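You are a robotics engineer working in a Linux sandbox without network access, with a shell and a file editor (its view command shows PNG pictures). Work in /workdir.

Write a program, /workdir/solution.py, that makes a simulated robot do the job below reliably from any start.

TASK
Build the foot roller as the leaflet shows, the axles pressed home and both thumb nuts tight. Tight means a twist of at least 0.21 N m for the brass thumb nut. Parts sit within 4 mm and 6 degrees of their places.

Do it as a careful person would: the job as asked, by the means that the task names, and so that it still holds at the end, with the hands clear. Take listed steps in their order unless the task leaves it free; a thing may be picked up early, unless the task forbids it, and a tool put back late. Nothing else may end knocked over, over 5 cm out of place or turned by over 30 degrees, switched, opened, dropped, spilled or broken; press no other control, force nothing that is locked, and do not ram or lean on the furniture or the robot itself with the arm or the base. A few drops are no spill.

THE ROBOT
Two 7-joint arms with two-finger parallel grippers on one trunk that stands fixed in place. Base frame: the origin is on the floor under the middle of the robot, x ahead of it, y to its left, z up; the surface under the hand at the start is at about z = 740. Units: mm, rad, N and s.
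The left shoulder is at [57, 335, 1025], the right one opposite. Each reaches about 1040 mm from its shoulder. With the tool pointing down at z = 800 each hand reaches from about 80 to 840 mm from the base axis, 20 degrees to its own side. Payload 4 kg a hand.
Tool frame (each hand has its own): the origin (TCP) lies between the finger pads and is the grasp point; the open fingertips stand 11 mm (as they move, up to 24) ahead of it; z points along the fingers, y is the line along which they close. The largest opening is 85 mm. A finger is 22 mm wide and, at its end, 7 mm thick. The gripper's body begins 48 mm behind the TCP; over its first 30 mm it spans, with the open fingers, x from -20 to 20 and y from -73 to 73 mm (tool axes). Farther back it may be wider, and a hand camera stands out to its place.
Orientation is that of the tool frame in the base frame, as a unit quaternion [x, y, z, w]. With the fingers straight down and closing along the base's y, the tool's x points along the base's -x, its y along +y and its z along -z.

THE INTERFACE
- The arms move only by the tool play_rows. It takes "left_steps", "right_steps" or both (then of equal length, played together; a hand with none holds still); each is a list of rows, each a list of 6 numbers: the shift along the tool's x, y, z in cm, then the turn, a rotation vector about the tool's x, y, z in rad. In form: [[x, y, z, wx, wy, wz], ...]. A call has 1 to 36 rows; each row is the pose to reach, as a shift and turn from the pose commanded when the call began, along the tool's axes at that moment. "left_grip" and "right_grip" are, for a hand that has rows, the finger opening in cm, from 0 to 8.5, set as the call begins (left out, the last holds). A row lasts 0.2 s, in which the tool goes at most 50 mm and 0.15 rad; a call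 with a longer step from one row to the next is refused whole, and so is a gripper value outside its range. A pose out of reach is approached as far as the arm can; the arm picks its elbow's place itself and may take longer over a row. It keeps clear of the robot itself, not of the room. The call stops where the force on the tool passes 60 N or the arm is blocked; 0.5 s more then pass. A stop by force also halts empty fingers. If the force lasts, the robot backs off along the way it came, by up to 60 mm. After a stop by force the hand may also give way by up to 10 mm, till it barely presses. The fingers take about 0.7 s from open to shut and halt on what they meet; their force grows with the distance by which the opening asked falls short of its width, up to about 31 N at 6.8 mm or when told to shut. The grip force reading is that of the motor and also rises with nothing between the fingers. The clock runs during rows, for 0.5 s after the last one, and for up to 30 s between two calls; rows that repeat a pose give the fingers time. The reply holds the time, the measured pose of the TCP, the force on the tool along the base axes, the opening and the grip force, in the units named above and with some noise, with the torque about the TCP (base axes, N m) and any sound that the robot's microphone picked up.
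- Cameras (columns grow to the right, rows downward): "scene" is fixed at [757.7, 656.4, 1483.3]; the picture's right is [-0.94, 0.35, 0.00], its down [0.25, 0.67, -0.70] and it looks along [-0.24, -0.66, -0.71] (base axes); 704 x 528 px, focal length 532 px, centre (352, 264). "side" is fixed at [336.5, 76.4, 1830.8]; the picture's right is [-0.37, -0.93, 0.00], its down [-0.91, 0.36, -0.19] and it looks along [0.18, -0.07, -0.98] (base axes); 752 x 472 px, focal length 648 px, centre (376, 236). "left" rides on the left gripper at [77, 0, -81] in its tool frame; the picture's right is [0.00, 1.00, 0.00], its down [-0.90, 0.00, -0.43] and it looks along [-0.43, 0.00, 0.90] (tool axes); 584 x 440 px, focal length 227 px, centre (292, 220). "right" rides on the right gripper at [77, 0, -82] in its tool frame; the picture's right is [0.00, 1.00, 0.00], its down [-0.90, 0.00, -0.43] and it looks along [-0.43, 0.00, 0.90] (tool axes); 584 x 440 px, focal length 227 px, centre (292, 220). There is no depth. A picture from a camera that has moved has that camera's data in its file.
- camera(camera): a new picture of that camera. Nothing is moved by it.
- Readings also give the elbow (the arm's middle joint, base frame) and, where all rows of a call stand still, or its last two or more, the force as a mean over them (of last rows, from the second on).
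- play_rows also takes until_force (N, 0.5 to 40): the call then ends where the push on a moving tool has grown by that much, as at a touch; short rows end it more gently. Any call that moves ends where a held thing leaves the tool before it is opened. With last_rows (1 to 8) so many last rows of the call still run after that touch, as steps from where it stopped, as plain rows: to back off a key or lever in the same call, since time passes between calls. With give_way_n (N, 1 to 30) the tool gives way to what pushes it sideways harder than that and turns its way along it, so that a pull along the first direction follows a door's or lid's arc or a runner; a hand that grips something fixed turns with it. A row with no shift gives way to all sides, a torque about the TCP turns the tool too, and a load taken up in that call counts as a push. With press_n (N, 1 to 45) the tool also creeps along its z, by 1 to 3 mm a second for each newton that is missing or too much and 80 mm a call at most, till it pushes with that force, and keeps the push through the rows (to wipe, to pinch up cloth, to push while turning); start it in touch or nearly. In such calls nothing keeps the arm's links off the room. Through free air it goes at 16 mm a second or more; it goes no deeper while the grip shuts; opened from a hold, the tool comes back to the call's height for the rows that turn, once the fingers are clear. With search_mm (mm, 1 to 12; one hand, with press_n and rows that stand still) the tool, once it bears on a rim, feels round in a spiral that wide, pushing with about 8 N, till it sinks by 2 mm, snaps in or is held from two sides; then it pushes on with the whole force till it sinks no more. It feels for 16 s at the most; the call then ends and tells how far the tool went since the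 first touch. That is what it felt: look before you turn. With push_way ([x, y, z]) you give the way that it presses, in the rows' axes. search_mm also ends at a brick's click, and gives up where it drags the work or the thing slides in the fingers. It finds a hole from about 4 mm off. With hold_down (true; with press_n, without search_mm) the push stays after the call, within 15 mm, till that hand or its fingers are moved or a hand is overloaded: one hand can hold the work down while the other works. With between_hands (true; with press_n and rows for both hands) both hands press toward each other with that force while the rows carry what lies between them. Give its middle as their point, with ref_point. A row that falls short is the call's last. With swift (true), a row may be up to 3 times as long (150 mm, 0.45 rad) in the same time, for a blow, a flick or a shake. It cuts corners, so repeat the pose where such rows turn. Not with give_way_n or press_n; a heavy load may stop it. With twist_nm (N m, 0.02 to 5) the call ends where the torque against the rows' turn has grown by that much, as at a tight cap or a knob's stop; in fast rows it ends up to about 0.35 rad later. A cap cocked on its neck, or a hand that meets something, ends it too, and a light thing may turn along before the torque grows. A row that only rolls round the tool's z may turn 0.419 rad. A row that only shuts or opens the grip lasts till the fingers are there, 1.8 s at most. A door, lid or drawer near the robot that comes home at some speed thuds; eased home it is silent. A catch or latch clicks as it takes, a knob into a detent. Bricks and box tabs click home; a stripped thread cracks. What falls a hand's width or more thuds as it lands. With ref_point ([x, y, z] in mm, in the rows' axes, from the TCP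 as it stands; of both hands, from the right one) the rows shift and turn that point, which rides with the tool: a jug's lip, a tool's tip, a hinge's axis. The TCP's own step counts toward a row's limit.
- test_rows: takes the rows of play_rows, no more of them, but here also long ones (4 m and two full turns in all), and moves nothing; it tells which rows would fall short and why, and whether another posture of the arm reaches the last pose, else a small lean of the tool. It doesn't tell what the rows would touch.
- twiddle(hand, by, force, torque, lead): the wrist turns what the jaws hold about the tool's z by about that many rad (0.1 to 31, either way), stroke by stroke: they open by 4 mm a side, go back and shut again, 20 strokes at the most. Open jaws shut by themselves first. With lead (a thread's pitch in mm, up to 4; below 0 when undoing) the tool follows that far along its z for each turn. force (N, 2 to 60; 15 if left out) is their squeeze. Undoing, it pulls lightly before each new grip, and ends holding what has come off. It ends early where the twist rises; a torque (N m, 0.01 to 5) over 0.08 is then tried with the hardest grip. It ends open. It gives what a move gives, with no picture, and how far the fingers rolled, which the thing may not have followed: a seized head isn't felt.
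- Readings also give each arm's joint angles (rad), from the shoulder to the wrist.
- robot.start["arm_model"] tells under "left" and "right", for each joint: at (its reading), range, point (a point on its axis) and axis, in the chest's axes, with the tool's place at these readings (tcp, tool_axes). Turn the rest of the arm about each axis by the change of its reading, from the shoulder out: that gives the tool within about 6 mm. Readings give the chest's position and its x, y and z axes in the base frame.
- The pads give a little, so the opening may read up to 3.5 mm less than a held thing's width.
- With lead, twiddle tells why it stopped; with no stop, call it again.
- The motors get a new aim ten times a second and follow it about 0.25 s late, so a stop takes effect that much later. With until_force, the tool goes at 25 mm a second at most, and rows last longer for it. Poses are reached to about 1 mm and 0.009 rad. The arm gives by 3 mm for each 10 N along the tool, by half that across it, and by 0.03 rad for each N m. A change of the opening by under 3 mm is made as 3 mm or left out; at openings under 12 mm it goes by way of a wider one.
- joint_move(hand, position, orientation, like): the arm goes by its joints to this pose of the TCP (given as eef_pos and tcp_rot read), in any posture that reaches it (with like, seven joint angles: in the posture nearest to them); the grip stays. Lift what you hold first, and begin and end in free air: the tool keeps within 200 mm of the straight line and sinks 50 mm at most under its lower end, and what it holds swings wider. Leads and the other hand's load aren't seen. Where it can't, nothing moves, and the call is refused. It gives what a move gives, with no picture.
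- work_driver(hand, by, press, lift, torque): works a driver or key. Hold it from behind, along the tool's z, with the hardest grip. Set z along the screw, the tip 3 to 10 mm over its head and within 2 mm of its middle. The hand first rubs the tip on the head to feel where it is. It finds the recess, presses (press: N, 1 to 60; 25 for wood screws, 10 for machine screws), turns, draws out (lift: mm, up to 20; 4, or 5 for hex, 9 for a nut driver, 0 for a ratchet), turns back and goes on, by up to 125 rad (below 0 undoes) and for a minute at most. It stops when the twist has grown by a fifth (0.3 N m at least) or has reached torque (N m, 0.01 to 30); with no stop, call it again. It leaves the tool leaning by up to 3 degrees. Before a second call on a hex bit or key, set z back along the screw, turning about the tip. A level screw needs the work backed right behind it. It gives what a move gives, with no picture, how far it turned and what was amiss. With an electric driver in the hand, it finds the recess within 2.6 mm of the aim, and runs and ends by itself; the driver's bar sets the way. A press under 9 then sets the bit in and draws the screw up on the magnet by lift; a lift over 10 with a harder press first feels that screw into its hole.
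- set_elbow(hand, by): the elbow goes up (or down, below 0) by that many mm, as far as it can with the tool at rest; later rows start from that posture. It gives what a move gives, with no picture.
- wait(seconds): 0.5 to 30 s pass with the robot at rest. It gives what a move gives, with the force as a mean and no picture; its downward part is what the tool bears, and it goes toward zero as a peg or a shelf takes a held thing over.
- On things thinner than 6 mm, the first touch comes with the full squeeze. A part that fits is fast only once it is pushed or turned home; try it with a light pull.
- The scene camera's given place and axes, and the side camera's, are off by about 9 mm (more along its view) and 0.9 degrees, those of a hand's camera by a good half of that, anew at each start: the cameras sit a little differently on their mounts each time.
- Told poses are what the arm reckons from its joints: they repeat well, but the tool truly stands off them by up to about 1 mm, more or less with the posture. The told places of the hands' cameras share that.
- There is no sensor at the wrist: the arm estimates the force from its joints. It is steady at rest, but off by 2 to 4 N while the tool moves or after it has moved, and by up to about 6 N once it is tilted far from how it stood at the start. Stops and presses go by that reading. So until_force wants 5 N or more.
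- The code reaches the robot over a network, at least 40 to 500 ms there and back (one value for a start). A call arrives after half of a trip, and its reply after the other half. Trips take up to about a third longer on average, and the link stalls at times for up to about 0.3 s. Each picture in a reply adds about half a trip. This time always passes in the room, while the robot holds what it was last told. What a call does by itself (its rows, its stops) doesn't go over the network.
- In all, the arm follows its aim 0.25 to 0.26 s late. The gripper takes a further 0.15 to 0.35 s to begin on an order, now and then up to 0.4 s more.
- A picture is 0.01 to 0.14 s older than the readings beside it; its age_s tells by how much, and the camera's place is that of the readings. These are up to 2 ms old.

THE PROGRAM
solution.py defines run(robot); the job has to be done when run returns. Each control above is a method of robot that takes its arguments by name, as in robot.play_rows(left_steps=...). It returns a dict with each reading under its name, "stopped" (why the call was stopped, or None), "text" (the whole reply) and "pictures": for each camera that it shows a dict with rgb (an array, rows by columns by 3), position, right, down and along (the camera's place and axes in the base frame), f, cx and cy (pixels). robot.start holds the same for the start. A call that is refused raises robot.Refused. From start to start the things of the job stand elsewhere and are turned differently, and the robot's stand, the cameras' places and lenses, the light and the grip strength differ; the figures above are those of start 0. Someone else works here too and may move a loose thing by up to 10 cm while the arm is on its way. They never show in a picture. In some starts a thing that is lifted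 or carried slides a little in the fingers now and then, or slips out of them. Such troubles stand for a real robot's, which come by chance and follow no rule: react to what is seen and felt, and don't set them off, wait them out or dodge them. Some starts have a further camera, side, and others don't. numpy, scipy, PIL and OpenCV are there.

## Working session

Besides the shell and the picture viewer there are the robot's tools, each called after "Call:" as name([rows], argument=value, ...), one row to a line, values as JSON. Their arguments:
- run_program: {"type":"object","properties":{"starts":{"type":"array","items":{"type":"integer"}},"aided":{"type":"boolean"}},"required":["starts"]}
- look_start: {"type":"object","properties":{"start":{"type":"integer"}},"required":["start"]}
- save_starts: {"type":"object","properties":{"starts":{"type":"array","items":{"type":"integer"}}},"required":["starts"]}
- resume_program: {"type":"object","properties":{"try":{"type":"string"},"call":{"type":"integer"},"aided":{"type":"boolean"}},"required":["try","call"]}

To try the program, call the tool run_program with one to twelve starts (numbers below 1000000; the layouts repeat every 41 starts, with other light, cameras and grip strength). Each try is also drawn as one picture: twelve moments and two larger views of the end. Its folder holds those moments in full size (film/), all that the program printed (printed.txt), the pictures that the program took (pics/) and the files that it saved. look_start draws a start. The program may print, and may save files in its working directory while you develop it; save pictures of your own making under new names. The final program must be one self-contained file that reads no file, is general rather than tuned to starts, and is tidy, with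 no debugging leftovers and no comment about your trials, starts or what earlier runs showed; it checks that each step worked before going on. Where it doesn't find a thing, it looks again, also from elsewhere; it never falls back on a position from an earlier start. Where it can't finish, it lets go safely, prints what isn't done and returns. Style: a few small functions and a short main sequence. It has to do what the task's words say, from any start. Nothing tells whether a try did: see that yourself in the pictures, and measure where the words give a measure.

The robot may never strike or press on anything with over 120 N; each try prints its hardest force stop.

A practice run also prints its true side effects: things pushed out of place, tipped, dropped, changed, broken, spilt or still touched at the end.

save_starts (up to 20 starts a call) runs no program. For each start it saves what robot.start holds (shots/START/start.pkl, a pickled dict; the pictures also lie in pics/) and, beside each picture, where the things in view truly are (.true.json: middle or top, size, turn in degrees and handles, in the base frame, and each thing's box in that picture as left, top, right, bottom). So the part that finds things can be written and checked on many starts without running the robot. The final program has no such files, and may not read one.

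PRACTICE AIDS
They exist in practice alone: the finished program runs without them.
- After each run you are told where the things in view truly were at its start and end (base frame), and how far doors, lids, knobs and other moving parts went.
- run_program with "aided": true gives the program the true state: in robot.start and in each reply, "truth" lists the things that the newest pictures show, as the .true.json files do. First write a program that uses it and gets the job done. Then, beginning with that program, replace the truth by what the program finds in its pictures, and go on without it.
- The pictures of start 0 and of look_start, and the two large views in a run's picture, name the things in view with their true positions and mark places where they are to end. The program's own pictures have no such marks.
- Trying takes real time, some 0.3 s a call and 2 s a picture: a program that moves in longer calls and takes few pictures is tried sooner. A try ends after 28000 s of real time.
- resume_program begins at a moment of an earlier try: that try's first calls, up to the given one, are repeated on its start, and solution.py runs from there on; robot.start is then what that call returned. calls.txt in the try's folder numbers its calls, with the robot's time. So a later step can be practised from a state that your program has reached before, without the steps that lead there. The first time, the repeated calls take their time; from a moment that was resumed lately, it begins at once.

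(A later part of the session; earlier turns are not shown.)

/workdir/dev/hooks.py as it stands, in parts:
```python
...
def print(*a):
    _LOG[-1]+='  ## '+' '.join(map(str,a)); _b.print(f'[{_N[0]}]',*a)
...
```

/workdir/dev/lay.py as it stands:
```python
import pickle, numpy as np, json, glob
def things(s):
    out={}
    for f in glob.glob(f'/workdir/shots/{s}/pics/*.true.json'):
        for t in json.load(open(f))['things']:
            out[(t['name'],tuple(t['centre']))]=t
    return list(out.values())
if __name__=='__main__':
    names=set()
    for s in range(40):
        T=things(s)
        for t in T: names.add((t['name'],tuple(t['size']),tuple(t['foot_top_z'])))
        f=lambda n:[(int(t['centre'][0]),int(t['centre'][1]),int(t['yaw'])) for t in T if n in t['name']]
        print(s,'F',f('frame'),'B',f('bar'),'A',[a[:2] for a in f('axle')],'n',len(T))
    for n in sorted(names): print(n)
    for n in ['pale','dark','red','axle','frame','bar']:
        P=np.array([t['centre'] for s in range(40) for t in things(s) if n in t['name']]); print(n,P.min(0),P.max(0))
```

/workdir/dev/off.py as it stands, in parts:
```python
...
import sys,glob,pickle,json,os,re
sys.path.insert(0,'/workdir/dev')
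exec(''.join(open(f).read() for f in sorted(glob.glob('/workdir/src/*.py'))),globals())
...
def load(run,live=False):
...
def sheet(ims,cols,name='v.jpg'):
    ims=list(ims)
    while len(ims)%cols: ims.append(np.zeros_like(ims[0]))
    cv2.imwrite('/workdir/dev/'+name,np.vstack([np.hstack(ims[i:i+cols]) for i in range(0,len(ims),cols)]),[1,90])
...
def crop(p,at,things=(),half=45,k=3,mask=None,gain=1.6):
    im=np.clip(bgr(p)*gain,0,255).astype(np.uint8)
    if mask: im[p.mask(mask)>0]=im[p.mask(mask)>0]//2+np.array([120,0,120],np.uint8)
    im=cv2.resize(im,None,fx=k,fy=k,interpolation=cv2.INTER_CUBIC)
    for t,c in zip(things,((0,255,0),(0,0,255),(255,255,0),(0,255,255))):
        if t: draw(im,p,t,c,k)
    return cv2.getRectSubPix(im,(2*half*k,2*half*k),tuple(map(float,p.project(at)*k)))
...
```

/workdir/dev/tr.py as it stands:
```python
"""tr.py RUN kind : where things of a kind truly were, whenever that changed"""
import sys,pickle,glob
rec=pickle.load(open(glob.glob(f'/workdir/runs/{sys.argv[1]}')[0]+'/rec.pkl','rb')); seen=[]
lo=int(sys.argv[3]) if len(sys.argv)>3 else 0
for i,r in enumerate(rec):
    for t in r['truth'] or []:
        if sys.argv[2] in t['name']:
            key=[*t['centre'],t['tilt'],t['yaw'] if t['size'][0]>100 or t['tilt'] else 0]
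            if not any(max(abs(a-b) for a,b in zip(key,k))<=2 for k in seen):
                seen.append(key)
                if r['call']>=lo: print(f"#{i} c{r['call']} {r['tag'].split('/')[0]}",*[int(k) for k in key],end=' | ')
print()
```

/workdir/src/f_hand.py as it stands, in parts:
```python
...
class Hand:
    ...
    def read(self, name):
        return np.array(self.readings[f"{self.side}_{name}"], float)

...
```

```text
truly, at the start (base frame, mm): foot roller frame middle [572.0, -89.0, 817.0], turned 72.0 degrees; wooden side bar middle [454.0, -94.0, 748.0], turned -118.0 degrees; pale ribbed roller middle [724.0, -88.0, 767.0], turned -13.0 degrees; pale ribbed roller middle [562.0, 255.0, 767.0], turned 117.0 degrees; pale ribbed roller middle [678.0, 137.0, 767.0], turned -10.0 degrees; pale ribbed roller middle [539.0, 112.0, 767.0], turned -4.0 degrees; dark knobbed roller middle [491.0, 224.0, 767.0], turned -7.0 degrees; dark knobbed roller middle [606.0, 373.0, 767.0], turned -154.0 degrees; dark knobbed roller middle [482.0, 129.0, 767.0], turned 107.0 degrees; dark knobbed roller middle [792.0, 170.0, 767.0], turned -88.0 degrees; red fluted roller middle [685.0, -387.0, 758.0], turned -132.0 degrees; red fluted roller middle [502.0, -501.0, 758.0], turned 151.0 degrees; red fluted roller middle [562.0, -282.0, 758.0], turned 86.0 degrees; steel axle middle [618.0, -325.0, 812.0], turned 166.0 degrees; steel axle middle [606.0, -373.0, 812.0], turned 166.0 degrees; steel axle middle [594.0, -422.0, 812.0], turned 166.0 degrees
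truly, at the end (base frame, mm): foot roller frame middle [572.0, -89.0, 817.0], turned 72.0 degrees; wooden side bar middle [454.0, -94.0, 748.0], turned -118.0 degrees; pale ribbed roller middle [600.0, 1.0, 839.0], turned -4.0 degrees; pale ribbed roller middle [544.0, -178.0, 839.0], turned 49.0 degrees; pale ribbed roller middle [544.0, -179.0, 785.0], turned -91.0 degrees; pale ribbed roller middle [601.0, 1.0, 785.0], turned -13.0 degrees; dark knobbed roller middle [586.0, -45.0, 839.0], turned -91.0 degrees; dark knobbed roller middle [557.0, -134.0, 785.0], turned 117.0 degrees; dark knobbed roller middle [586.0, -44.0, 785.0], turned 42.0 degrees; dark knobbed roller middle [558.0, -134.0, 839.0], turned -160.0 degrees; red fluted roller middle [572.0, -88.0, 776.0], turned -58.0 degrees; red fluted roller middle [573.0, -90.0, 812.0], turned 80.0 degrees; red fluted roller middle [648.0, -36.0, 757.0], turned -56.0 degrees; steel axle middle [586.0, -44.0, 813.0], turned -151.0 degrees; steel axle middle [558.0, -134.0, 813.0], turned -153.0 degrees; steel axle middle [572.0, -89.0, 813.0], turned -160.0 degrees
[276] PRACTICE DROP red [ 570. -134.  914.]
[277] Trouble: the red slipped out of the right hand.
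[322] Trouble: no such part is within reach.
[356] Trouble: no such part is within reach.
[392] Trouble: no such part is within reach.
[426] Trouble: no such part is within reach.
[462] Trouble: no such part is within reach.
[497] Trouble: no such part is within reach.
[534] Trouble: no such part is within reach.
[569] Trouble: no such part is within reach.
[606] Trouble: no such part is within reach.
[606] Stopped after too many attempts. Not done: red on seat 0 is missing; bar on seat 0 is missing; nut on seat -2 is missing; nut on seat 2 is missing.

start 6: the program ran to its end; ended at 3439 s after 743 calls; force stops 0; side effects: none; picture: runs/015_start6/film.png
truly, at the start (base frame, mm): foot roller frame middle [505.0, 201.0, 817.0], turned -78.0 degrees; wooden side bar middle [348.0, 163.0, 748.0], turned -83.0 degrees; pale ribbed roller middle [385.0, 359.0, 767.0], turned 103.0 degrees; pale ribbed roller middle [424.0, 227.0, 767.0], turned -86.0 degrees; pale ribbed roller middle [441.0, 568.0, 767.0], turned 136.0 degrees; pale ribbed roller middle [281.0, 357.0, 767.0], turned 120.0 degrees; dark knobbed roller middle [530.0, 427.0, 767.0], turned -78.0 degrees; dark knobbed roller middle [619.0, 218.0, 767.0], turned -157.0 degrees; dark knobbed roller middle [275.0, 589.0, 767.0], turned 22.0 degrees; dark knobbed roller middle [289.0, 425.0, 767.0], turned 69.0 degrees; red fluted roller middle [593.0, -160.0, 758.0], turned 149.0 degrees; red fluted roller middle [457.0, -88.0, 758.0], turned 115.0 degrees; red fluted roller middle [591.0, -271.0, 758.0], turned -43.0 degrees; steel axle middle [645.0, -18.0, 812.0], turned -168.0 degrees; steel axle middle [655.0, -66.0, 812.0], turned -168.0 degrees; steel axle middle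 [666.0, -115.0, 812.0], turned -168.0 degrees
truly, at the end (base frame, mm): foot roller frame middle [484.0, 223.0, 817.0], turned -73.0 degrees; wooden side bar middle [485.0, 222.0, 875.0], turned -73.0 degrees; pale ribbed roller middle [512.0, 133.0, 839.0], turned 67.0 degrees; pale ribbed roller middle [512.0, 134.0, 785.0], turned -72.0 degrees; pale ribbed roller middle [456.0, 313.0, 785.0], turned 70.0 degrees; pale ribbed roller middle [456.0, 313.0, 839.0], turned 38.0 degrees; dark knobbed roller middle [498.0, 178.0, 839.0], turned -149.0 degrees; dark knobbed roller middle [498.0, 178.0, 785.0], turned 159.0 degrees; dark knobbed roller middle [469.0, 267.0, 785.0], turned -102.0 degrees; dark knobbed roller middle [469.0, 267.0, 839.0], turned -26.0 degrees; red fluted roller middle [484.0, 223.0, 812.0], turned 121.0 degrees; red fluted roller middle [484.0, 223.0, 847.0], turned 39.0 degrees; steel axle middle [484.0, 223.0, 813.0], turned -147.0 degrees; steel axle middle [498.0, 178.0, 813.0], turned 166.0 degrees; steel axle middle [470.0, 268.0, 813.0], turned -101.0 degrees; brass thumb nut middle [512.0, 133.0, 895.0], turned -158.0 degrees
[162] PRACTICE DROP pale [465. 301. 914.]
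[163] Trouble: the pale slipped out of the left hand.
[402] PRACTICE DROP nut [533.  35. 906.]
[403] Trouble: the nut slipped out of the left hand.
[497] nut None 3.4061725035292056 
[497] Trouble: a nut does not get tight (None).
[530] nut None 3.6061725035291374 
[530] Trouble: a nut does not get tight (None).
[557] nut the grip shut on nothing 2.5061725035291147 
[557] Trouble: a nut does not get tight (the grip shut on nothing).
[585] Trouble: the fingers met something beside the nut.
[618] nut None 7.606172503529137 thud
[618] Trouble: a nut does not get tight (None).
[653] nut None 7.106172503529137 
[653] Trouble: a nut does not get tight (None).
[682] nut the grip shut on nothing -4.593827496470794 
[682] Trouble: a nut does not get tight (the grip shut on nothing).
[711] nut it turns too hard, or the strokes slip, at about 0.07 N m -4.593827496470794 
[711] Trouble: a nut does not get tight (it turns too hard, or the strokes slip, at about 0.07 N m).
[739] nut it turns too hard, or the strokes slip, at about 0.08 N m -4.79382749647084 
[739] Trouble: a nut does not get tight (it turns too hard, or the strokes slip, at about 0.08 N m).
[739] Stopped after too many attempts. Not done: nut on seat 2 is not fast; nut on seat -2 is not fast.

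start 7: the program ran to its end; ended at 1314 s after 525 calls; force stops 0; side effects: none; picture: runs/015_start7/film.png
truly, at the start (base frame, mm): foot roller frame middle [557.0, -2.0, 817.0], turned -95.0 degrees; wooden side bar middle [434.0, 70.0, 748.0], turned -99.0 degrees; pale ribbed roller middle [738.0, 324.0, 767.0], turned -24.0 degrees; pale ribbed roller middle [699.0, 24.0, 767.0], turned -24.0 degrees; pale ribbed roller middle [661.0, 178.0, 767.0], turned -73.0 degrees; pale ribbed roller middle [461.0, 323.0, 767.0], turned 147.0 degrees; dark knobbed roller middle [546.0, 206.0, 767.0], turned 173.0 degrees; dark knobbed roller middle [556.0, 341.0, 767.0], turned -18.0 degrees; dark knobbed roller middle [752.0, 147.0, 767.0], turned 165.0 degrees; dark knobbed roller middle [683.0, -58.0, 767.0], turned -151.0 degrees; red fluted roller middle [495.0, -295.0, 758.0], turned 93.0 degrees; red fluted roller middle [695.0, -134.0, 758.0], turned -122.0 degrees; red fluted roller middle [451.0, -171.0, 758.0], turned -172.0 degrees; steel axle middle [613.0, -283.0, 812.0], turned 168.0 degrees; steel axle middle [603.0, -332.0, 812.0], turned 168.0 degrees; steel axle middle [592.0, -381.0, 812.0], turned 168.0 degrees
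truly, at the end (base frame, mm): foot roller frame middle [571.0, 1.0, 817.0], turned -105.0 degrees; wooden side bar middle [571.0, 1.0, 875.0], turned -105.0 degrees; pale ribbed roller middle [596.0, 91.0, 785.0], turned -94.0 degrees; pale ribbed roller middle [596.0, 91.0, 839.0], turned -66.0 degrees; pale ribbed roller middle [546.0, -90.0, 785.0], turned -129.0 degrees; pale ribbed roller middle [548.0, -90.0, 839.0], turned 77.0 degrees; dark knobbed roller middle [560.0, -44.0, 785.0], turned 86.0 degrees; dark knobbed roller middle [559.0, -45.0, 839.0], turned -111.0 degrees; dark knobbed roller middle [583.0, 46.0, 785.0], turned -116.0 degrees; dark knobbed roller middle [583.0, 45.0, 839.0], turned 160.0 degrees; red fluted roller middle [571.0, 1.0, 812.0], turned 155.0 degrees; red fluted roller middle [571.0, 0.0, 847.0], turned -91.0 degrees; red fluted roller middle [571.0, 0.0, 776.0], turned 159.0 degrees; steel axle middle [583.0, 46.0, 813.0], turned -156.0 degrees; steel axle middle [559.0, -45.0, 813.0], turned -80.0 degrees; steel axle middle [571.0, 1.0, 813.0], turned -166.0 degrees
[75] PRACTICE DROP axle [ 567. -131.  914.]
[76] Trouble: the axle slipped out of the right hand.
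[124] Trouble: the axle is not where it was.
[157] Trouble: the axle is not where it was.
[447] PRACTICE DROP nut [ 537. -246.  806.]
[448] Trouble: the nut slipped out of the right hand.
[514] nut the twist at the wrist rose to the torque asked for 4.20617250352916 
[522] nut the twist at the wrist rose to the torque asked for 3.6061725035291374 
[523] UNDO the twist at the wrist rose to the torque asked for -0.035 2
[523] The foot roller is built.

start 8: the program ran to its end; ended at 1220 s after 714 calls; force stops 0; side effects: none; picture: runs/015_start8/film.png
truly, at the start (base frame, mm): foot roller frame middle [540.0, -2.0, 817.0], turned 59.0 degrees; wooden side bar middle [419.0, 69.0, 748.0], turned -101.0 degrees; pale ribbed roller middle [510.0, 283.0, 767.0], turned -101.0 degrees; pale ribbed roller middle [563.0, 471.0, 767.0], turned -93.0 degrees; pale ribbed roller middle [695.0, 115.0, 767.0], turned -100.0 degrees; pale ribbed roller middle [594.0, 303.0, 767.0], turned 27.0 degrees; dark knobbed roller middle [624.0, 362.0, 767.0], turned 82.0 degrees; dark knobbed roller middle [626.0, 198.0, 767.0], turned -19.0 degrees; dark knobbed roller middle [486.0, 389.0, 767.0], turned 8.0 degrees; dark knobbed roller middle [690.0, -95.0, 767.0], turned 150.0 degrees; red fluted roller middle [598.0, -349.0, 758.0], turned -37.0 degrees; red fluted roller middle [354.0, -366.0, 758.0], turned 139.0 degrees; red fluted roller middle [477.0, -352.0, 758.0], turned 94.0 degrees; steel axle middle [574.0, -250.0, 812.0], turned 167.0 degrees; steel axle middle [563.0, -298.0, 812.0], turned 167.0 degrees; steel axle middle [551.0, -347.0, 812.0], turned 167.0 degrees
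truly, at the end (base frame, mm): foot roller frame middle [541.0, -1.0, 817.0], turned 59.0 degrees; wooden side bar middle [471.0, 37.0, 757.0], turned -111.0 degrees; pale ribbed roller middle [589.0, 78.0, 785.0], turned -81.0 degrees; pale ribbed roller middle [590.0, 78.0, 839.0], turned -88.0 degrees; pale ribbed roller middle [492.0, -82.0, 839.0], turned 16.0 degrees; pale ribbed roller middle [492.0, -81.0, 785.0], turned 47.0 degrees; dark knobbed roller middle [566.0, 38.0, 785.0], turned 118.0 degrees; dark knobbed roller middle [516.0, -41.0, 785.0], turned -112.0 degrees; dark knobbed roller middle [516.0, -41.0, 839.0], turned -99.0 degrees; dark knobbed roller middle [564.0, 38.0, 839.0], turned 166.0 degrees; red fluted roller middle [540.0, -1.0, 812.0], turned 13.0 degrees; red fluted roller middle [541.0, -2.0, 847.0], turned 178.0 degrees; red fluted roller middle [541.0, -1.0, 776.0], turned 151.0 degrees; steel axle middle [565.0, 39.0, 813.0], turned -164.0 degrees; steel axle middle [541.0, -1.0, 813.0], turned -162.0 degrees; steel axle middle [516.0, -42.0, 813.0], turned -5.0 degrees
[55] PRACTICE DROP axle [ 531. -169.  900.]
[56] Trouble: the axle slipped out of the right hand.
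[162] PRACTICE DROP pale [616.  40. 899.]
[163] Trouble: the pale slipped out of the left hand.
[505] PRACTICE DROP bar [475.  36. 904.]
[506] Trouble: the bar slipped out of the right hand.
[529] Trouble: the bar is not where it was.
[552] Trouble: the bar is not where it was.
[574] Trouble: the bar is not where it was.
[597] Trouble: the bar is not where it was.
[620] Trouble: the bar is not where it was.
[641] Trouble: the bar is not where it was.
[664] Trouble: the bar is not where it was.
[688] Trouble: the bar is not where it was.
[712] Trouble: the bar is not where it was.
[712] Stopped after too many attempts. Not done: bar on seat 0 is missing; nut on seat -2 is missing; nut on seat 2 is missing.

start 9: the program ran to its end; ended at 596 s after 384 calls; force stops 2, the hardest at 66 N; side effects: none; picture: runs/015_start9/film.png
truly, at the start (base frame, mm): foot roller frame middle [531.0, -311.0, 817.0], turned -100.0 degrees; wooden side bar middle [427.0, -49.0, 748.0], turned -92.0 degrees; pale ribbed roller middle [528.0, 356.0, 767.0], turned 165.0 degrees; pale ribbed roller middle [660.0, 175.0, 767.0], turned 109.0 degrees; pale ribbed roller middle [546.0, 7.0, 767.0], turned -130.0 degrees; pale ribbed roller middle [534.0, 85.0, 767.0], turned 171.0 degrees; dark knobbed roller middle [686.0, 254.0, 767.0], turned -119.0 degrees; dark knobbed roller middle [393.0, 189.0, 767.0], turned 48.0 degrees; dark knobbed roller middle [589.0, 138.0, 767.0], turned 111.0 degrees; dark knobbed roller middle [513.0, 176.0, 767.0], turned -146.0 degrees; red fluted roller middle [647.0, -305.0, 758.0], turned -59.0 degrees; red fluted roller middle [315.0, -475.0, 758.0], turned 119.0 degrees; red fluted roller middle [348.0, -229.0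, 758.0], turned -71.0 degrees; steel axle middle [592.0, -363.0, 812.0], turned 175.0 degrees; steel axle middle [587.0, -413.0, 812.0], turned 175.0 degrees; steel axle middle [582.0, -463.0, 812.0], turned 175.0 degrees
truly, at the end (base frame, mm): foot roller frame middle [531.0, -310.0, 817.0], turned -100.0 degrees; wooden side bar middle [427.0, -49.0, 748.0], turned -92.0 degrees; pale ribbed roller middle [528.0, 356.0, 767.0], turned 165.0 degrees; pale ribbed roller middle [660.0, 175.0, 767.0], turned 109.0 degrees; pale ribbed roller middle [546.0, 7.0, 767.0], turned -130.0 degrees; pale ribbed roller middle [534.0, 85.0, 767.0], turned 171.0 degrees; dark knobbed roller middle [686.0, 254.0, 767.0], turned -119.0 degrees; dark knobbed roller middle [393.0, 189.0, 767.0], turned 48.0 degrees; dark knobbed roller middle [589.0, 138.0, 767.0], turned 111.0 degrees; dark knobbed roller middle [513.0, 176.0, 767.0], turned -146.0 degrees; red fluted roller middle [647.0, -305.0, 758.0], turned -59.0 degrees; red fluted roller middle [315.0, -475.0, 758.0], turned 119.0 degrees; red fluted roller middle [348.0, -229.0, 758.0], turned -71.0 degrees; steel axle middle [607.0, -313.0, 749.0], turned 124.0 degrees; steel axle middle [540.0, -264.0, 813.0], turned -138.0 degrees; steel axle middle [531.0, -310.0, 813.0], turned -168.0 degrees
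[91] PRACTICE DROP axle [ 547. -360.  802.]
[92] Trouble: the axle slipped out of the right hand.
[119] Trouble: no such part is within reach.
[155] Trouble: the fingers did not shut on the axle.
[184] Trouble: the right hand was stopped in row 7 (right hand): the force on the tool passed its limit at 60 N (the readings are from after the stop); the commanded pose is now the measured one.
[213] Trouble: no such part is within reach.
[243] Trouble: the right hand was stopped in row 2 (right hand): the arm was blocked (hand on something outside); the commanded pose is now the measured one.
[276] Trouble: the right hand was stopped in row 2 (right hand): the arm was blocked (hand on something outside); the commanded pose is now the measured one.
[314] Trouble: the fingers did not shut on the axle.
[351] Trouble: the fingers did not shut on the axle.
[381] Trouble: the right hand was stopped in row 2 (right hand): the force on the tool passed its limit at 66 N (the readings are from after the stop); the commanded pose is now the measured one.
[381] Stopped after too many attempts. Not done: axle on seat -1 is missing; pale on seat -2 is missing; pale on seat 2 is missing; dark on seat -1 is missing; dark on seat 1 is missing; red on seat 0 is missing; bar on seat 0 is missing; nut on seat -2 is missing; nut on seat 2 is missing.

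start 10: the program ran to its end; ended at 674 s after 347 calls; force stops 4, the hardest at 83 N; side effects: none; picture: runs/015_start10/film.png
truly, at the start (base frame, mm): foot roller frame middle [603.0, -171.0, 817.0], turned 165.0 degrees; wooden side bar middle [393.0, 58.0, 748.0], turned -85.0 degrees; pale ribbed roller middle [601.0, 19.0, 767.0], turned -153.0 degrees; pale ribbed roller middle [549.0, 288.0, 767.0], turned -139.0 degrees; pale ribbed roller middle [461.0, 294.0, 767.0], turned 17.0 degrees; pale ribbed roller middle [514.0, 182.0, 767.0], turned 5.0 degrees; dark knobbed roller middle [648.0, 101.0, 767.0], turned -120.0 degrees; dark knobbed roller middle [394.0, 239.0, 767.0], turned 131.0 degrees; dark knobbed roller middle [498.0, -55.0, 767.0], turned 12.0 degrees; dark knobbed roller middle [701.0, -97.0, 767.0], turned -36.0 degrees; red fluted roller middle [380.0, -401.0, 758.0], turned 153.0 degrees; red fluted roller middle [535.0, -485.0, 758.0], turned 137.0 degrees; red fluted roller middle [394.0, -246.0, 758.0], turned -173.0 degrees; steel axle middle [551.0, -315.0, 812.0], turned 169.0 degrees; steel axle middle [542.0, -364.0, 812.0], turned 169.0 degrees; steel axle middle [533.0, -413.0, 812.0], turned 169.0 degrees
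truly, at the end (base frame, mm): foot roller frame middle [604.0, -170.0, 817.0], turned 165.0 degrees; wooden side bar middle [393.0, 58.0, 748.0], turned -85.0 degrees; pale ribbed roller middle [601.0, 19.0, 767.0], turned -153.0 degrees; pale ribbed roller middle [549.0, 288.0, 767.0], turned -139.0 degrees; pale ribbed roller middle [461.0, 294.0, 767.0], turned 17.0 degrees; pale ribbed roller middle [514.0, 182.0, 767.0], turned 5.0 degrees; dark knobbed roller middle [648.0, 101.0, 767.0], turned -120.0 degrees; dark knobbed roller middle [394.0, 239.0, 767.0], turned 131.0 degrees; dark knobbed roller middle [498.0, -55.0, 767.0], turned 12.0 degrees; dark knobbed roller middle [701.0, -97.0, 767.0], turned -36.0 degrees; red fluted roller middle [380.0, -401.0, 758.0], turned 153.0 degrees; red fluted roller middle [535.0, -485.0, 758.0], turned 137.0 degrees; red fluted roller middle [394.0, -246.0, 758.0], turned -173.0 degrees; steel axle middle [559.0, -158.0, 813.0], turned -174.0 degrees; steel axle middle [676.0, -174.0, 763.0], turned -94.0 degrees; steel axle middle [650.0, -183.0, 813.0], turned -167.0 degrees
[75] Trouble: the axle slipped out of the right hand.
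[127] Trouble: the fingers did not shut on the axle.
[160] Trouble: the fingers did not shut on the axle.
[223] Trouble: the right hand does not get to [ 851. -249. 1074.].
[253] Trouble: the right hand was stopped in row 10 (right hand): the arm was blocked (forearm on something outside); the commanded pose is now the measured one.
[254] Trouble: the right hand was stopped in row 1 (right hand): the arm was blocked; the commanded pose is now the measured one.
[276] Trouble: the right hand was stopped in row 11 (right hand): the force on the tool passed its limit at 61 N (the readings are from after the stop); the commanded pose is now the measured one.
[300] Trouble: the right hand was stopped in row 11 (right hand): the force on the tool passed its limit at 72 N (the readings are from after the stop); the commanded pose is now the measured one.
[322] Trouble: the right hand was stopped in row 10 (right hand): the force on the tool passed its limit at 83 N (the readings are from after the stop); the commanded pose is now the measured one.
[344] Trouble: the right hand was stopped in row 10 (right hand): the force on the tool passed its limit at 74 N (the readings are from after the stop); the commanded pose is now the measured one.
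[344] Stopped after too many attempts. Not done: axle on seat 0 is missing; pale on seat -2 is missing; pale on seat 2 is missing; dark on seat -1 is missing; dark on seat 1 is missing; red on seat 0 is missing; bar on seat 0 is missing; nut on seat -2 is missing; nut on seat 2 is missing.

start 11: the program ran to its end; ended at 930 s after 603 calls; force stops 0; side effects: none; picture: runs/015_start11/film.png
truly, at the start (base frame, mm): foot roller frame middle [442.0, -62.0, 817.0], turned -141.0 degrees; wooden side bar middle [334.0, -378.0, 748.0], turned -90.0 degrees; pale ribbed roller middle [387.0, 88.0, 767.0], turned -64.0 degrees; pale ribbed roller middle [484.0, 430.0, 767.0], turned -130.0 degrees; pale ribbed roller middle [467.0, 161.0, 767.0], turned 69.0 degrees; pale ribbed roller middle [387.0, 318.0, 767.0], turned -106.0 degrees; dark knobbed roller middle [481.0, 253.0, 767.0], turned -9.0 degrees; dark knobbed roller middle [349.0, 218.0, 767.0], turned -65.0 degrees; dark knobbed roller middle [540.0, 279.0, 767.0], turned 138.0 degrees; dark knobbed roller middle [372.0, 402.0, 767.0], turned 59.0 degrees; red fluted roller middle [605.0, -143.0, 758.0], turned 139.0 degrees; red fluted roller middle [499.0, -255.0, 758.0], turned 173.0 degrees; red fluted roller middle [412.0, -377.0, 758.0], turned 100.0 degrees; steel axle middle [547.0, -288.0, 812.0], turned -179.0 degrees; steel axle middle [547.0, -338.0, 812.0], turned -179.0 degrees; steel axle middle [548.0, -388.0, 812.0], turned -179.0 degrees
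truly, at the end (base frame, mm): foot roller frame middle [445.0, -59.0, 817.0], turned -141.0 degrees; wooden side bar middle [515.0, -204.0, 757.0], turned 19.0 degrees; pale ribbed roller middle [372.0, -119.0, 785.0], turned -71.0 degrees; pale ribbed roller middle [518.0, 1.0, 839.0], turned -142.0 degrees; pale ribbed roller middle [373.0, -119.0, 839.0], turned 53.0 degrees; pale ribbed roller middle [518.0, 0.0, 785.0], turned -76.0 degrees; dark knobbed roller middle [408.0, -88.0, 839.0], turned -128.0 degrees; dark knobbed roller middle [481.0, -30.0, 839.0], turned -152.0 degrees; dark knobbed roller middle [408.0, -89.0, 785.0], turned 17.0 degrees; dark knobbed roller middle [481.0, -30.0, 785.0], turned 74.0 degrees; red fluted roller middle [444.0, -59.0, 776.0], turned 45.0 degrees; red fluted roller middle [445.0, -58.0, 847.0], turned -162.0 degrees; red fluted roller middle [446.0, -60.0, 812.0], turned 143.0 degrees; steel axle middle [481.0, -29.0, 813.0], turned -150.0 degrees; steel axle middle [445.0, -59.0, 813.0], turned -144.0 degrees; steel axle middle [409.0, -89.0, 813.0], turned -135.0 degrees
[146] Trouble: the pale slipped out of the left hand.
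[262] Trouble: the dark slipped out of the left hand.
[368] PRACTICE DROP bar [438. -78. 915.]
[369] Trouble: the bar slipped out of the right hand.
[400] Trouble: the bar is not where it was.
[424] Trouble: the bar is not where it was.
[448] Trouble: the bar is not where it was.
[474] Trouble: the bar is not where it was.
[500] Trouble: the bar is not where it was.
[526] Trouble: the bar is not where it was.
[551] Trouble: the bar is not where it was.
[575] Trouble: the bar is not where it was.
[601] Trouble: the bar is not where it was.
[601] Stopped after too many attempts. Not done: bar on seat 0 is missing; nut on seat -2 is missing; nut on seat 2 is missing.

start 12: the program ran to its end; ended at 1379 s after 611 calls; force stops 0; side effects: none; picture: runs/015_start12/film.png
truly, at the start (base frame, mm): foot roller frame middle [603.0, 58.0, 817.0], turned 76.0 degrees; wooden side bar middle [462.0, 148.0, 748.0], turned -101.0 degrees; pale ribbed roller middle [633.0, 289.0, 767.0], turned -70.0 degrees; pale ribbed roller middle [520.0, 439.0, 767.0], turned 168.0 degrees; pale ribbed roller middle [576.0, 353.0, 767.0], turned 138.0 degrees; pale ribbed roller middle [503.0, 383.0, 767.0], turned 57.0 degrees; dark knobbed roller middle [750.0, 192.0, 767.0], turned -128.0 degrees; dark knobbed roller middle [721.0, 315.0, 767.0], turned 51.0 degrees; dark knobbed roller middle [698.0, 250.0, 767.0], turned -167.0 degrees; dark knobbed roller middle [543.0, 166.0, 767.0], turned -152.0 degrees; red fluted roller middle [516.0, -265.0, 758.0], turned 101.0 degrees; red fluted roller middle [651.0, -126.0, 758.0], turned -102.0 degrees; red fluted roller middle [714.0, -384.0, 758.0], turned -46.0 degrees; steel axle middle [630.0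, -249.0, 812.0], turned 166.0 degrees; steel axle middle [618.0, -297.0, 812.0], turned 166.0 degrees; steel axle middle [606.0, -346.0, 812.0], turned 166.0 degrees
truly, at the end (base frame, mm): foot roller frame middle [604.0, 59.0, 817.0], turned 64.0 degrees; wooden side bar middle [604.0, 59.0, 875.0], turned -116.0 degrees; pale ribbed roller middle [563.0, -25.0, 785.0], turned -150.0 degrees; pale ribbed roller middle [646.0, 144.0, 785.0], turned 46.0 degrees; pale ribbed roller middle [563.0, -25.0, 839.0], turned 62.0 degrees; pale ribbed roller middle [645.0, 143.0, 839.0], turned -42.0 degrees; dark knobbed roller middle [624.0, 101.0, 839.0], turned 150.0 degrees; dark knobbed roller middle [584.0, 17.0, 785.0], turned -72.0 degrees; dark knobbed roller middle [583.0, 17.0, 839.0], turned 97.0 degrees; dark knobbed roller middle [625.0, 101.0, 785.0], turned 65.0 degrees; red fluted roller middle [604.0, 60.0, 847.0], turned 146.0 degrees; red fluted roller middle [604.0, 59.0, 812.0], turned -55.0 degrees; red fluted roller middle [604.0, 60.0, 776.0], turned 11.0 degrees; steel axle middle [604.0, 59.0, 813.0], turned -162.0 degrees; steel axle middle [583.0, 17.0, 813.0], turned -132.0 degrees; steel axle middle [625.0, 101.0, 813.0], turned 160.0 degrees
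[56] Trouble: the axle slipped out of the right hand.
[122] Trouble: the axle is not where it was.
[156] Trouble: the axle is not where it was.
[189] Trouble: the axle is not where it was.
[223] Trouble: the axle is not where it was.
[272] Trouble: the axle is not where it was.
[600] nut the twist at the wrist rose to the torque asked for 5.106172503529137 
[608] nut the twist at the wrist rose to the torque asked for 5.306172503529183 
[609] UNDO the twist at the wrist rose to the torque asked for -0.017 2
[609] The foot roller is built.

start 13: the program ran to its end; ended at 1464 s after 665 calls; force stops 0; side effects: none; picture: runs/015_start13/film.png
truly, at the start (base frame, mm): foot roller frame middle [636.0, -141.0, 817.0], turned -90.0 degrees; wooden side bar middle [519.0, -39.0, 748.0], turned -85.0 degrees; pale ribbed roller middle [530.0, 207.0, 767.0], turned 90.0 degrees; pale ribbed roller middle [477.0, 270.0, 767.0], turned -123.0 degrees; pale ribbed roller middle [612.0, 278.0, 767.0], turned -161.0 degrees; pale ribbed roller middle [725.0, 316.0, 767.0], turned 44.0 degrees; dark knobbed roller middle [719.0, -236.0, 767.0], turned 137.0 degrees; dark knobbed roller middle [458.0, 169.0, 767.0], turned 157.0 degrees; dark knobbed roller middle [714.0, 47.0, 767.0], turned -125.0 degrees; dark knobbed roller middle [696.0, 112.0, 767.0], turned -115.0 degrees; red fluted roller middle [487.0, -241.0, 758.0], turned 3.0 degrees; red fluted roller middle [742.0, -320.0, 758.0], turned 162.0 degrees; red fluted roller middle [479.0, -442.0, 758.0], turned 73.0 degrees; steel axle middle [665.0, -346.0, 812.0], turned 173.0 degrees; steel axle middle [659.0, -396.0, 812.0], turned 173.0 degrees; steel axle middle [653.0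, -445.0, 812.0], turned 173.0 degrees
truly, at the end (base frame, mm): foot roller frame middle [692.0, -168.0, 817.0], turned -126.0 degrees; wooden side bar middle [692.0, -168.0, 875.0], turned 54.0 degrees; pale ribbed roller middle [636.0, -244.0, 785.0], turned 62.0 degrees; pale ribbed roller middle [637.0, -243.0, 839.0], turned -152.0 degrees; pale ribbed roller middle [747.0, -92.0, 785.0], turned 126.0 degrees; pale ribbed roller middle [748.0, -92.0, 839.0], turned -41.0 degrees; dark knobbed roller middle [720.0, -131.0, 785.0], turned 178.0 degrees; dark knobbed roller middle [720.0, -130.0, 839.0], turned 139.0 degrees; dark knobbed roller middle [664.0, -206.0, 785.0], turned 66.0 degrees; dark knobbed roller middle [663.0, -205.0, 839.0], turned -92.0 degrees; red fluted roller middle [691.0, -168.0, 812.0], turned 34.0 degrees; red fluted roller middle [692.0, -168.0, 847.0], turned -159.0 degrees; red fluted roller middle [691.0, -168.0, 776.0], turned 127.0 degrees; steel axle middle [719.0, -130.0, 813.0], turned -172.0 degrees; steel axle middle [692.0, -168.0, 813.0], turned 131.0 degrees; steel axle middle [664.0, -206.0, 813.0], turned 156.0 degrees
[57] PRACTICE DROP axle [ 602. -383.  801.]
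[58] Trouble: the axle slipped out of the right hand.
[361] PRACTICE DROP bar [ 608. -116.  914.]
[362] Trouble: the bar slipped out of the right hand.
[492] nut the twist at the wrist rose to the torque asked for 3.806172503529183 
[495] Trouble: the frame is not where it was.
[514] Trouble: no hand reaches the nut on the frame.
[533] Trouble: no hand reaches the nut on the frame.
[551] Trouble: no hand reaches the nut on the frame.
[570] Trouble: no hand reaches the nut on the frame.
[589] Trouble: no hand reaches the nut on the frame.
[607] Trouble: no hand reaches the nut on the frame.
[626] Trouble: no hand reaches the nut on the frame.
[644] Trouble: no hand reaches the nut on the frame.
[663] Trouble: no hand reaches the nut on the frame.
[663] Stopped after too many attempts. Not done: nut on seat 2 is not fast.
```

```bash
cd /workdir; cat > dev/nl.py <<'E'
import sys,re,glob
L=open(glob.glob(f'/workdir/runs/{sys.argv[1]}')[0]+'/log.txt').read().split('\n')
for l in L[int(sys.argv[2]):int(sys.argv[3])]:
    if 'rise' in l or 'go/' in l or ('look' in l and '##' not in l): continue
    l=re.sub(r"\{'by[^}]*\}|\{\}|\{'press[^}]*\}| l-?0\.\d+|, 'stopped in row.*?\"\}|the commanded pose now[^\"']*|np.float64|'|the force on the tool changed by as much as was asked| t\d+\.\d|## nut.*",'',l); print(l[:210])
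E
python3 dev/nl.py 015_start3 385 480;  python3 dev/tr.py 015_start3 frame; grep -h "feel/pull_frame" runs/01[45]*/log.txt | cut -c1-150
```

```text
388 r _play2/feel/put_down/set_aside {until_force: 8} p[678.6, 55.1, 780.1] h1.614 F[1.5, 0.2, -0.6] T[0.06, 0.03, 0.23] o27.5 g34.0 
389 r _play2/feel/put_down/set_aside {until_force: 6} p[678.5, 55.3, 767.2] h1.612 F[0.9, -0.4, 1.2] T[0.13, -0.12, 0.1] o27.5 g33.7 {stopped: "stopped in row 16 (right hand): ; s line, as far along as the tool
396 l _play2/pick  p[677.6, 60.8, 786.7] h-0.413 F[0.3, -0.8, 1.4] T[0.12, 0.08, -0.15] o41.6 g0.0 
398 l _play2/feel/pick {until_force: 8} p[677.1, 61.2, 766.5] h-0.417 F[0.0, 0.3, 0.3] T[-0.05, 0.1, -0.18] o41.6 g0.1 
399 l _play2/grip/pick {left_grip: 0.0} p[677.0, 61.3, 766.2] h-0.417 F[-0.3, -0.1, 0.1] T[0.0, 0.09, -0.19] o28.1 g33.6 
404 l _play2/mount  p[583.9, 124.9, 939.7] h-0.382 F[0.0, 1.3, 0.4] T[-0.12, -0.12, -0.12] o28.1 g33.6 
405 l _play2/feel/lower_onto/mount {until_force: 8} p[581.7, 125.1, 915.2] h-0.374 F[-0.9, 1.2, -2.3] T[0.0, -0.22, -0.13] o28.1 g33.8 
406 l _play2/feel/lower_onto/mount {until_force: 8} p[582.5, 124.3, 915.3] h-0.384 F[-0.4, -0.1, 2.3] T[0.07, -0.05, -0.14] o28.1 g34.5 
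409 look #113  ## Trouble: the nut does not show on its seat.
441 l _play2/approach/tighten/_tighten2 {left_grip: 3.9} p[583.0, 125.4, 936.9] h0.142 F[-0.2, -0.4, 0.3] T[0.25, 0.05, -0.23] o39.6 g0.0 
442 l _play2/feel/tighten/_tighten2 {until_force: 8} p[583.6, 125.2, 914.7] h0.148 F[-0.9, 1.6, 0.6] T[-0.09, 0.0, -0.02] o39.6 g0.0 
443 l tighten/_tighten2  p[584.3, 124.7, 913.1] h-3.690 F[0.5, -0.5, 1.7] T[0.03, 0.22, -0.04] o41.6 g0.0 {fingers rolled: 16.406, strokes: 6}
444 l tighten/_tighten2  p[583.9, 124.8, 912.1] h-3.699 F[-0.3, -0.8, 2.3] T[0.21, -0.02, -0.22] o41.6 g0.1 {fingers rolled: 12.566, strokes: 5}
445 l tighten/_tighten2  p[584.7, 124.4, 911.1] h-0.366 F[-0.9, -0.4, 0.5] T[0.01, 0.01, -0.23] o41.9 g0.0 {stopped: the twist at the wrist rose to the torque asked for, fingers rolled: 10.14, strokes: 7}  
448 look #126  ## Trouble: the frame is not where it was.
473 l _play2/approach/tighten/_tighten2 {left_grip: 3.9} p[485.2, -34.2, 936.7] h-0.715 F[-0.8, 0.4, 1.1] T[-0.04, 0.02, -0.09] o39.2 g0.1 
474 l _play2/feel/tighten/_tighten2 {until_force: 8} p[485.4, -34.2, 914.7] h-0.715 F[-0.7, -1.0, 0.5] T[0.05, -0.12, -0.14] o39.2 g0.0 
475 l tighten/_tighten2  p[482.9, -34.3, 913.5] h-4.030 F[-0.2, -0.5, -0.4] T[0.11, 0.04, -0.18] o40.9 g0.1 {fingers rolled: 15.882, strokes: 6}
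476 l tighten/_tighten2  p[483.6, -34.2, 913.1] h-4.033 F[-0.4, 0.6, 1.3] T[0.14, 0.05, -0.19] o40.9 g0.1 {fingers rolled: 12.566, strokes: 5}
477 l tighten/_tighten2  p[485.0, -34.0, 911.8] h-2.885 F[0.0, 1.2, -0.5] T[-0.11, 0.19, -0.22] o40.9 g0.0 {stopped: the twist at the wrist rose to the torque asked for, fingers rolled: 8.744, strokes: 5}  
478 l _tighten2  p[484.8, -34.1, 911.8] h-2.284 F[0.8, 0.9, -0.6] T[-0.11, 0.11, -0.06] o41.9 g0.1 {fingers rolled: -0.593, strokes: 1}  ## UNDO None -0.593 1  ## The foot roller is built.
#0 c6 look_from 572 29 817 0 -96 | #126 c448 approach 534 45 817 0 -122 | 
328 t597.2 l feel/pull_frame/draw_frame_near {'until_force': 8} p[673.0, 225.3, 866.6] h-0.176 l0.002 F[0.6, -0.7, -1.0] T[0.24, -0.17, -0.14] o49.3 g
330 t606.6 l feel/pull_frame/draw_frame_near {'until_force': 25} p[544.4, 304.5, 867.0] h-0.182 l0.000 F[2.1, -1.3, -1.4] T[0.38, -0.14, -0.14] o33.6 
509 t862.2 r _play2/feel/pull_frame/draw_frame_near {'until_force': 8} p[605.3, -242.3, 866.2] h0.690 l0.001 F[0.0, 0.2, 0.2] T[0.08, 0.06, 0.1] o49.2
511 t868.0 r _play2/feel/pull_frame/draw_frame_near {'until_force': 25} p[535.7, -260.3, 867.1] h0.690 l0.004 F[1.4, 2.8, -0.5] T[-0.02, -0.01, 0.16] 
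```

```bash
cd /workdir && python3 dev/nl.py 015_start6 372 498 | cut -c1-170;  python3 dev/tr.py 015_start6 frame; python3 dev/tr.py 015_start6 nut;  python3 dev/tr.py 015_start6 bar
```

```text
381 l _play2/pick  p[348.2, 163.7, 791.3] h-1.438 F[-0.8, -2.3, 1.7] T[0.48, 0.0, -0.02] o66.0 g0.0 
383 l _play2/feel/pick {until_force: 8} p[348.5, 163.7, 762.1] h-1.438 F[0.5, 1.5, 0.7] T[-0.14, 0.2, 0.15] o66.0 g0.1 
384 l _play2/grip/pick {left_grip: 0.0} p[348.6, 163.7, 762.4] h-1.438 F[-0.1, 1.4, 1.8] T[-0.12, 0.14, 0.14] o52.0 g22.9 
389 l _play2/mount  p[506.0, 200.5, 935.7] h-1.371 F[-0.3, -0.3, -0.7] T[0.09, 0.11, -0.09] o52.0 g22.3 
390 l _play2/feel/lower_onto/mount {until_force: 8} p[506.8, 201.2, 913.3] h-1.371 F[2.3, -0.4, -0.2] T[0.06, 0.39, 0.1] o52.0 g22.8 
391 l _play2/feel/lower_onto/mount {until_force: 8} p[507.3, 201.5, 889.7] h-1.371 F[2.5, -0.6, 4.9] T[0.21, 0.6, 0.13] o52.0 g22.7 
396 l _play2/pick  p[548.0, -87.9, 788.0] h-0.709 F[0.4, -1.7, 1.3] T[0.27, 0.12, 0.04] o40.8 g0.1 
398 l _play2/feel/pick {until_force: 8} p[547.2, -85.4, 765.3] h-0.709 F[1.5, -1.1, -0.7] T[0.29, 0.26, 0.01] o40.8 g0.2 
399 l _play2/grip/pick {left_grip: 0.0} p[547.2, -85.7, 765.7] h-0.709 F[1.3, -1.2, -0.5] T[0.28, 0.25, -0.02] o27.5 g22.9 
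426 r _play2/pick  p[535.1, 31.1, 787.3] h-1.438 F[-0.2, 0.1, -0.4] T[0.03, 0.01, 0.0] o41.1 g0.0 
428 r _play2/feel/pick {until_force: 8} p[535.8, 33.2, 767.4] h-1.437 F[1.2, 2.1, -0.3] T[-0.18, 0.17, 0.02] o41.1 g0.1 
429 r _play2/grip/pick {right_grip: 0.0} p[535.8, 33.2, 767.8] h-1.437 F[1.0, 2.0, -0.1] T[-0.16, 0.17, 0.02] o27.5 g23.4 
434 r _play2/feel/put_down/set_aside {until_force: 8} p[535.6, 10.3, 779.3] h-0.685 F[0.9, 0.1, -0.1] T[0.01, 0.11, 0.01] o27.5 g22.8 
435 r _play2/feel/put_down/set_aside {until_force: 6} p[536.2, 10.4, 767.7] h-0.685 F[-1.1, -0.1, 0.5] T[0.09, -0.16, -0.09] o27.5 g22.6 {stopped: "stopped in row 14 (rig
442 l _play2/pick  p[535.7, 11.2, 787.0] h-2.172 F[0.5, -1.5, 0.2] T[0.23, 0.1, 0.04] o41.1 g0.0 
444 l _play2/feel/pick {until_force: 8} p[535.8, 10.5, 765.5] h-2.163 F[1.9, -0.8, 1.3] T[0.14, 0.36, 0.01] o41.1 g0.0 
445 l _play2/grip/pick {left_grip: 0.0} p[536.3, 10.1, 765.8] h-2.163 F[2.2, 0.3, 0.0] T[0.03, 0.47, 0.01] o27.9 g22.7 
450 l _play2/mount  p[489.8, 293.0, 940.0] h-0.098 F[2.5, 0.2, -0.1] T[-0.06, 0.37, 0.06] o27.9 g22.9 
451 l _play2/feel/lower_onto/mount {until_force: 8} p[490.2, 293.3, 920.8] h-0.092 F[0.2, -1.6, 6.6] T[0.44, 0.32, 0.14] o27.9 g22.6 
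452 l _play2/feel/lower_onto/mount {until_force: 8} p[491.4, 292.7, 915.2] h-0.092 F[1.2, -1.9, 11.6] T[0.48, 0.25, 0.12] o27.5 g23.3 
460 l _play2/pick  p[561.4, 277.8, 786.4] h0.151 F[1.1, -0.6, -0.8] T[0.21, 0.08, -0.1] o40.1 g0.1 
462 l _play2/feel/pick {until_force: 8} p[559.6, 279.3, 768.2] h0.143 F[0.5, 0.6, 0.6] T[-0.05, 0.05, 0.18] o40.1 g0.0 
463 l _play2/grip/pick {left_grip: 0.0} p[559.7, 279.2, 768.5] h0.143 F[0.3, 0.4, 1.1] T[-0.07, 0.07, 0.18] o27.5 g22.9 
467 l _play2/feel/put_down/set_aside {until_force: 8} p[587.1, 248.6, 780.5] h-0.416 F[2.6, 0.4, 2.3] T[0.01, 0.21, 0.27] o27.2 g23.0 
468 l _play2/feel/put_down/set_aside {until_force: 6} p[587.4, 248.9, 769.2] h-0.416 F[2.1, 1.8, 3.4] T[-0.18, 0.1, 0.28] o27.2 g22.9 {stopped: "stopped in row 14 (left h
473 l _play2/pick  p[584.8, 249.3, 786.2] h-0.417 F[-0.1, -0.1, 0.9] T[0.02, 0.05, -0.07] o39.4 g0.0 
475 l _play2/feel/pick {until_force: 8} p[585.2, 250.5, 766.0] h-0.417 F[0.9, 0.3, -1.0] T[0.02, 0.18, 0.1] o39.4 g0.0 
476 l _play2/grip/pick {left_grip: 0.0} p[585.3, 250.5, 766.4] h-0.417 F[1.0, 0.4, -0.5] T[0.0, 0.19, 0.1] o27.2 g23.4 
481 l _play2/mount  p[526.3, 109.5, 939.5] h-0.974 F[0.9, -0.7, 0.4] T[0.16, 0.16, 0.02] o27.2 g22.4 
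482 l _play2/feel/lower_onto/mount {until_force: 8} p[525.8, 108.9, 920.5] h-0.974 F[-0.3, 0.8, 5.3] T[0.05, 0.25, 0.06] o27.2 g22.5 
483 l _play2/feel/lower_onto/mount {until_force: 8} p[525.5, 108.6, 914.7] h-0.974 F[0.9, -0.2, 2.3] T[0.0, 0.04, 0.05] o26.5 g22.6 {stopped: "stopped in row 6 (left hand
490 l _play2/approach/tighten/_tighten2 {left_grip: 3.9} p[488.7, 293.6, 937.2] h-0.100 F[0.8, 0.1, 1.2] T[0.16, 0.17, 0.08] o39.1 g0.1 
491 l _play2/feel/tighten/_tighten2 {until_force: 8} p[489.1, 293.8, 914.3] h-0.090 F[1.1, -0.2, 1.9] T[0.17, 0.1, 0.14] o39.1 g0.1 
492 l tighten/_tighten2  p[489.2, 293.5, 913.9] h-3.941 F[1.2, -0.4, 1.7] T[-0.01, 0.22, 0.08] o42.2 g0.1 {fingers rolled: 16.406, strokes: 6}
493 l tighten/_tighten2  p[488.5, 294.4, 913.0] h-3.952 F[-1.4, 2.1, -0.3] T[-0.18, -0.17, -0.06] o42.2 g0.0 {fingers rolled: 12.566, strokes: 5}
494 l tighten/_tighten2  p[488.6, 294.6, 912.6] h-3.953 F[1.6, -1.7, 1.4] T[0.26, 0.05, -0.09] o42.2 g0.1 {fingers rolled: 15.708, strokes: 6}
495 l tighten/_tighten2  p[489.0, 294.6, 912.0] h-3.960 F[1.3, 1.4, 1.9] T[-0.08, 0.19, -0.02] o42.2 g0.1 {fingers rolled: 12.566, strokes: 5}
496 l tighten/_tighten2  p[488.7, 295.5, 911.6] h-3.801 F[0.0, -1.4, 3.5] T[0.19, 0.18, 0.01] o42.2 g0.2 {fingers rolled: 15.533, strokes: 6}
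497 l tighten/_tighten2  p[488.4, 296.3, 911.3] h-3.806 F[-0.7, -1.7, 1.6] T[0.3, -0.07, -0.06] o42.2 g0.1 {fingers rolled: 12.566, strokes: 5}  
#0 c6 look_from 505 201 817 0 -78 | #136 c502 look_from 506 204 817 0 -79 | #154 c560 look_from 485 215 817 0 -71 | #181 c657 look_from 483 220 817 0 -71 | 

#0 c6 look_from 348 163 748 0 -83 | #107 c388 mount 507 201 922 0 -79 | #108 c395 pick 507 201 875 0 -79 | #136 c502 look_from 507 204 875 0 -79 | #154 c560 look_from 485 215 875 0 -71 | #181 c657 look_from 484 219 875 0 -71 | 
```

```bash
cd /workdir && for d in runs/014_* runs/015_*; do echo $d $(stat -c %y $d/solution.py | cut -c12-16) $(ls -t $d/pics/* | tail -1 | xargs stat -c %y | cut -c12-16) $(stat -c %y $d/log.txt | cut -c12-16) $(ls $d/pics/*.png | wc -l); done; grep -n "look" runs/015_start6/log.txt | sed -n '108,140p' | cut -d: -f2 | tr '\n' ' ' | cut -c1-700; grep -A3 "^ *49[27]" runs/015_start6/calls.txt | cut -c1-600 | head -8
```

```text
runs/014_start0 20:50 00:00 22:00 197
runs/014_start1 20:50 00:00 21:41 129
runs/014_start6 20:50 00:00 21:13 163
runs/015_start10 22:11 00:00 22:26 117
runs/015_start11 22:11 00:00 22:34 200
runs/015_start12 22:10 00:00 22:58 185
runs/015_start13 22:10 00:00 22:51 216
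runs/015_start2 22:11 00:00 22:41 254
runs/015_start3 22:11 00:00 22:53 140
runs/015_start4 22:10 00:00 22:22 103
runs/015_start5 22:11 00:00 22:39 205
runs/015_start6 22:11 00:00 01:15 212
runs/015_start7 22:11 00:00 22:54 156
runs/015_start8 22:11 00:00 22:39 229
runs/015_start9 22:10 00:00 22:24 133
259 look #70 262 look #71 264 look #72 267 look #73 270 look #74 276 look #75 280 look #76 282 look #77 285 look #78 290 look #79 296 look #80 299 look #81 301 look #82 304 look #83 308 look #84 314 look #85 317 look #86 319 look #87 322 look #88 326 look #89 332 look #90 335 look #91 337 look #92 340 look #93 343 look #94 349 look #95 354 look #96 356 look #97 359 look #98 363 look #99 369 look #100 372 t728.2 l _play2/go/travel/look_from {'left_grip' 373 t729.5 l _play2/go/travel/look_from {'left_grip' 
492 1000.9 s twiddle
493 1060.8 s twiddle
494 1133.8 s twiddle
495 1193.4 s twiddle
--
497 1325.3 s twiddle
498 1326.5 s play_rows
499 1331.6 s play_rows
```

```bash
cd /workdir && cat > dev/pv.py <<'E'
"""pv.py RUN x,y,z half idx... : crops round a point"""
import sys; sys.path.insert(0,'/workdir/dev')
from off import *
ims=[]
for spec in sys.argv[2:]:
    run,at,half,idx=spec.split(':'); P,m=load(run,True); at=np.array(eval(at),float); half=int(half)
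    for i in eval(idx+','):
        im=cv2.resize(crop(P[i],at,half=half,gain=1.5),(300,300)); cv2.putText(im,f'{run[-2:]}#{i}',(2,14),0,.5,(0,255,255)); ims.append(im)
sheet(ims,int(sys.argv[1]))
E
grep -n "look #" runs/015_start6/log.txt | awk -F: '$1>440 && $1<505 {printf "%s; ",$2}'; echo; grep -n "look #" runs/015_start3/log.txt | awk -F: '$1>395 && $1<450 {printf "%s; ",$2}' | cut -c1-400; python3 dev/pv.py 5 015_start6:489,293,895:50:126,127,135 015_start6:525,109,895:50:133,134 015_start3:583,124,895:50:112,113,125 015_start3:562,-64,895:50:123,124
```

```text
441 look #122; 443 look #123; 446 look #124; 449 look #125; 456 look #126; 459 look #127; 461 look #128; 464 look #129; 472 look #130; 474 look #131; 477 look #132; 480 look #133; 486 look #134; 489 look #135; 502 look #136; 504 look #137; 
397 look #110; 400 look #111; 403 look #112; 409 look #113  ## Trouble; 412 look #114; 414 look #115; 416 look #116; 418 look #117; 422 look #118; 424 look #119; 426 look #120; 428 look #121; 433 look #122; 435 look #123; 437 look #124; 440 look #125; 448 look #126  ## Trouble; 
```

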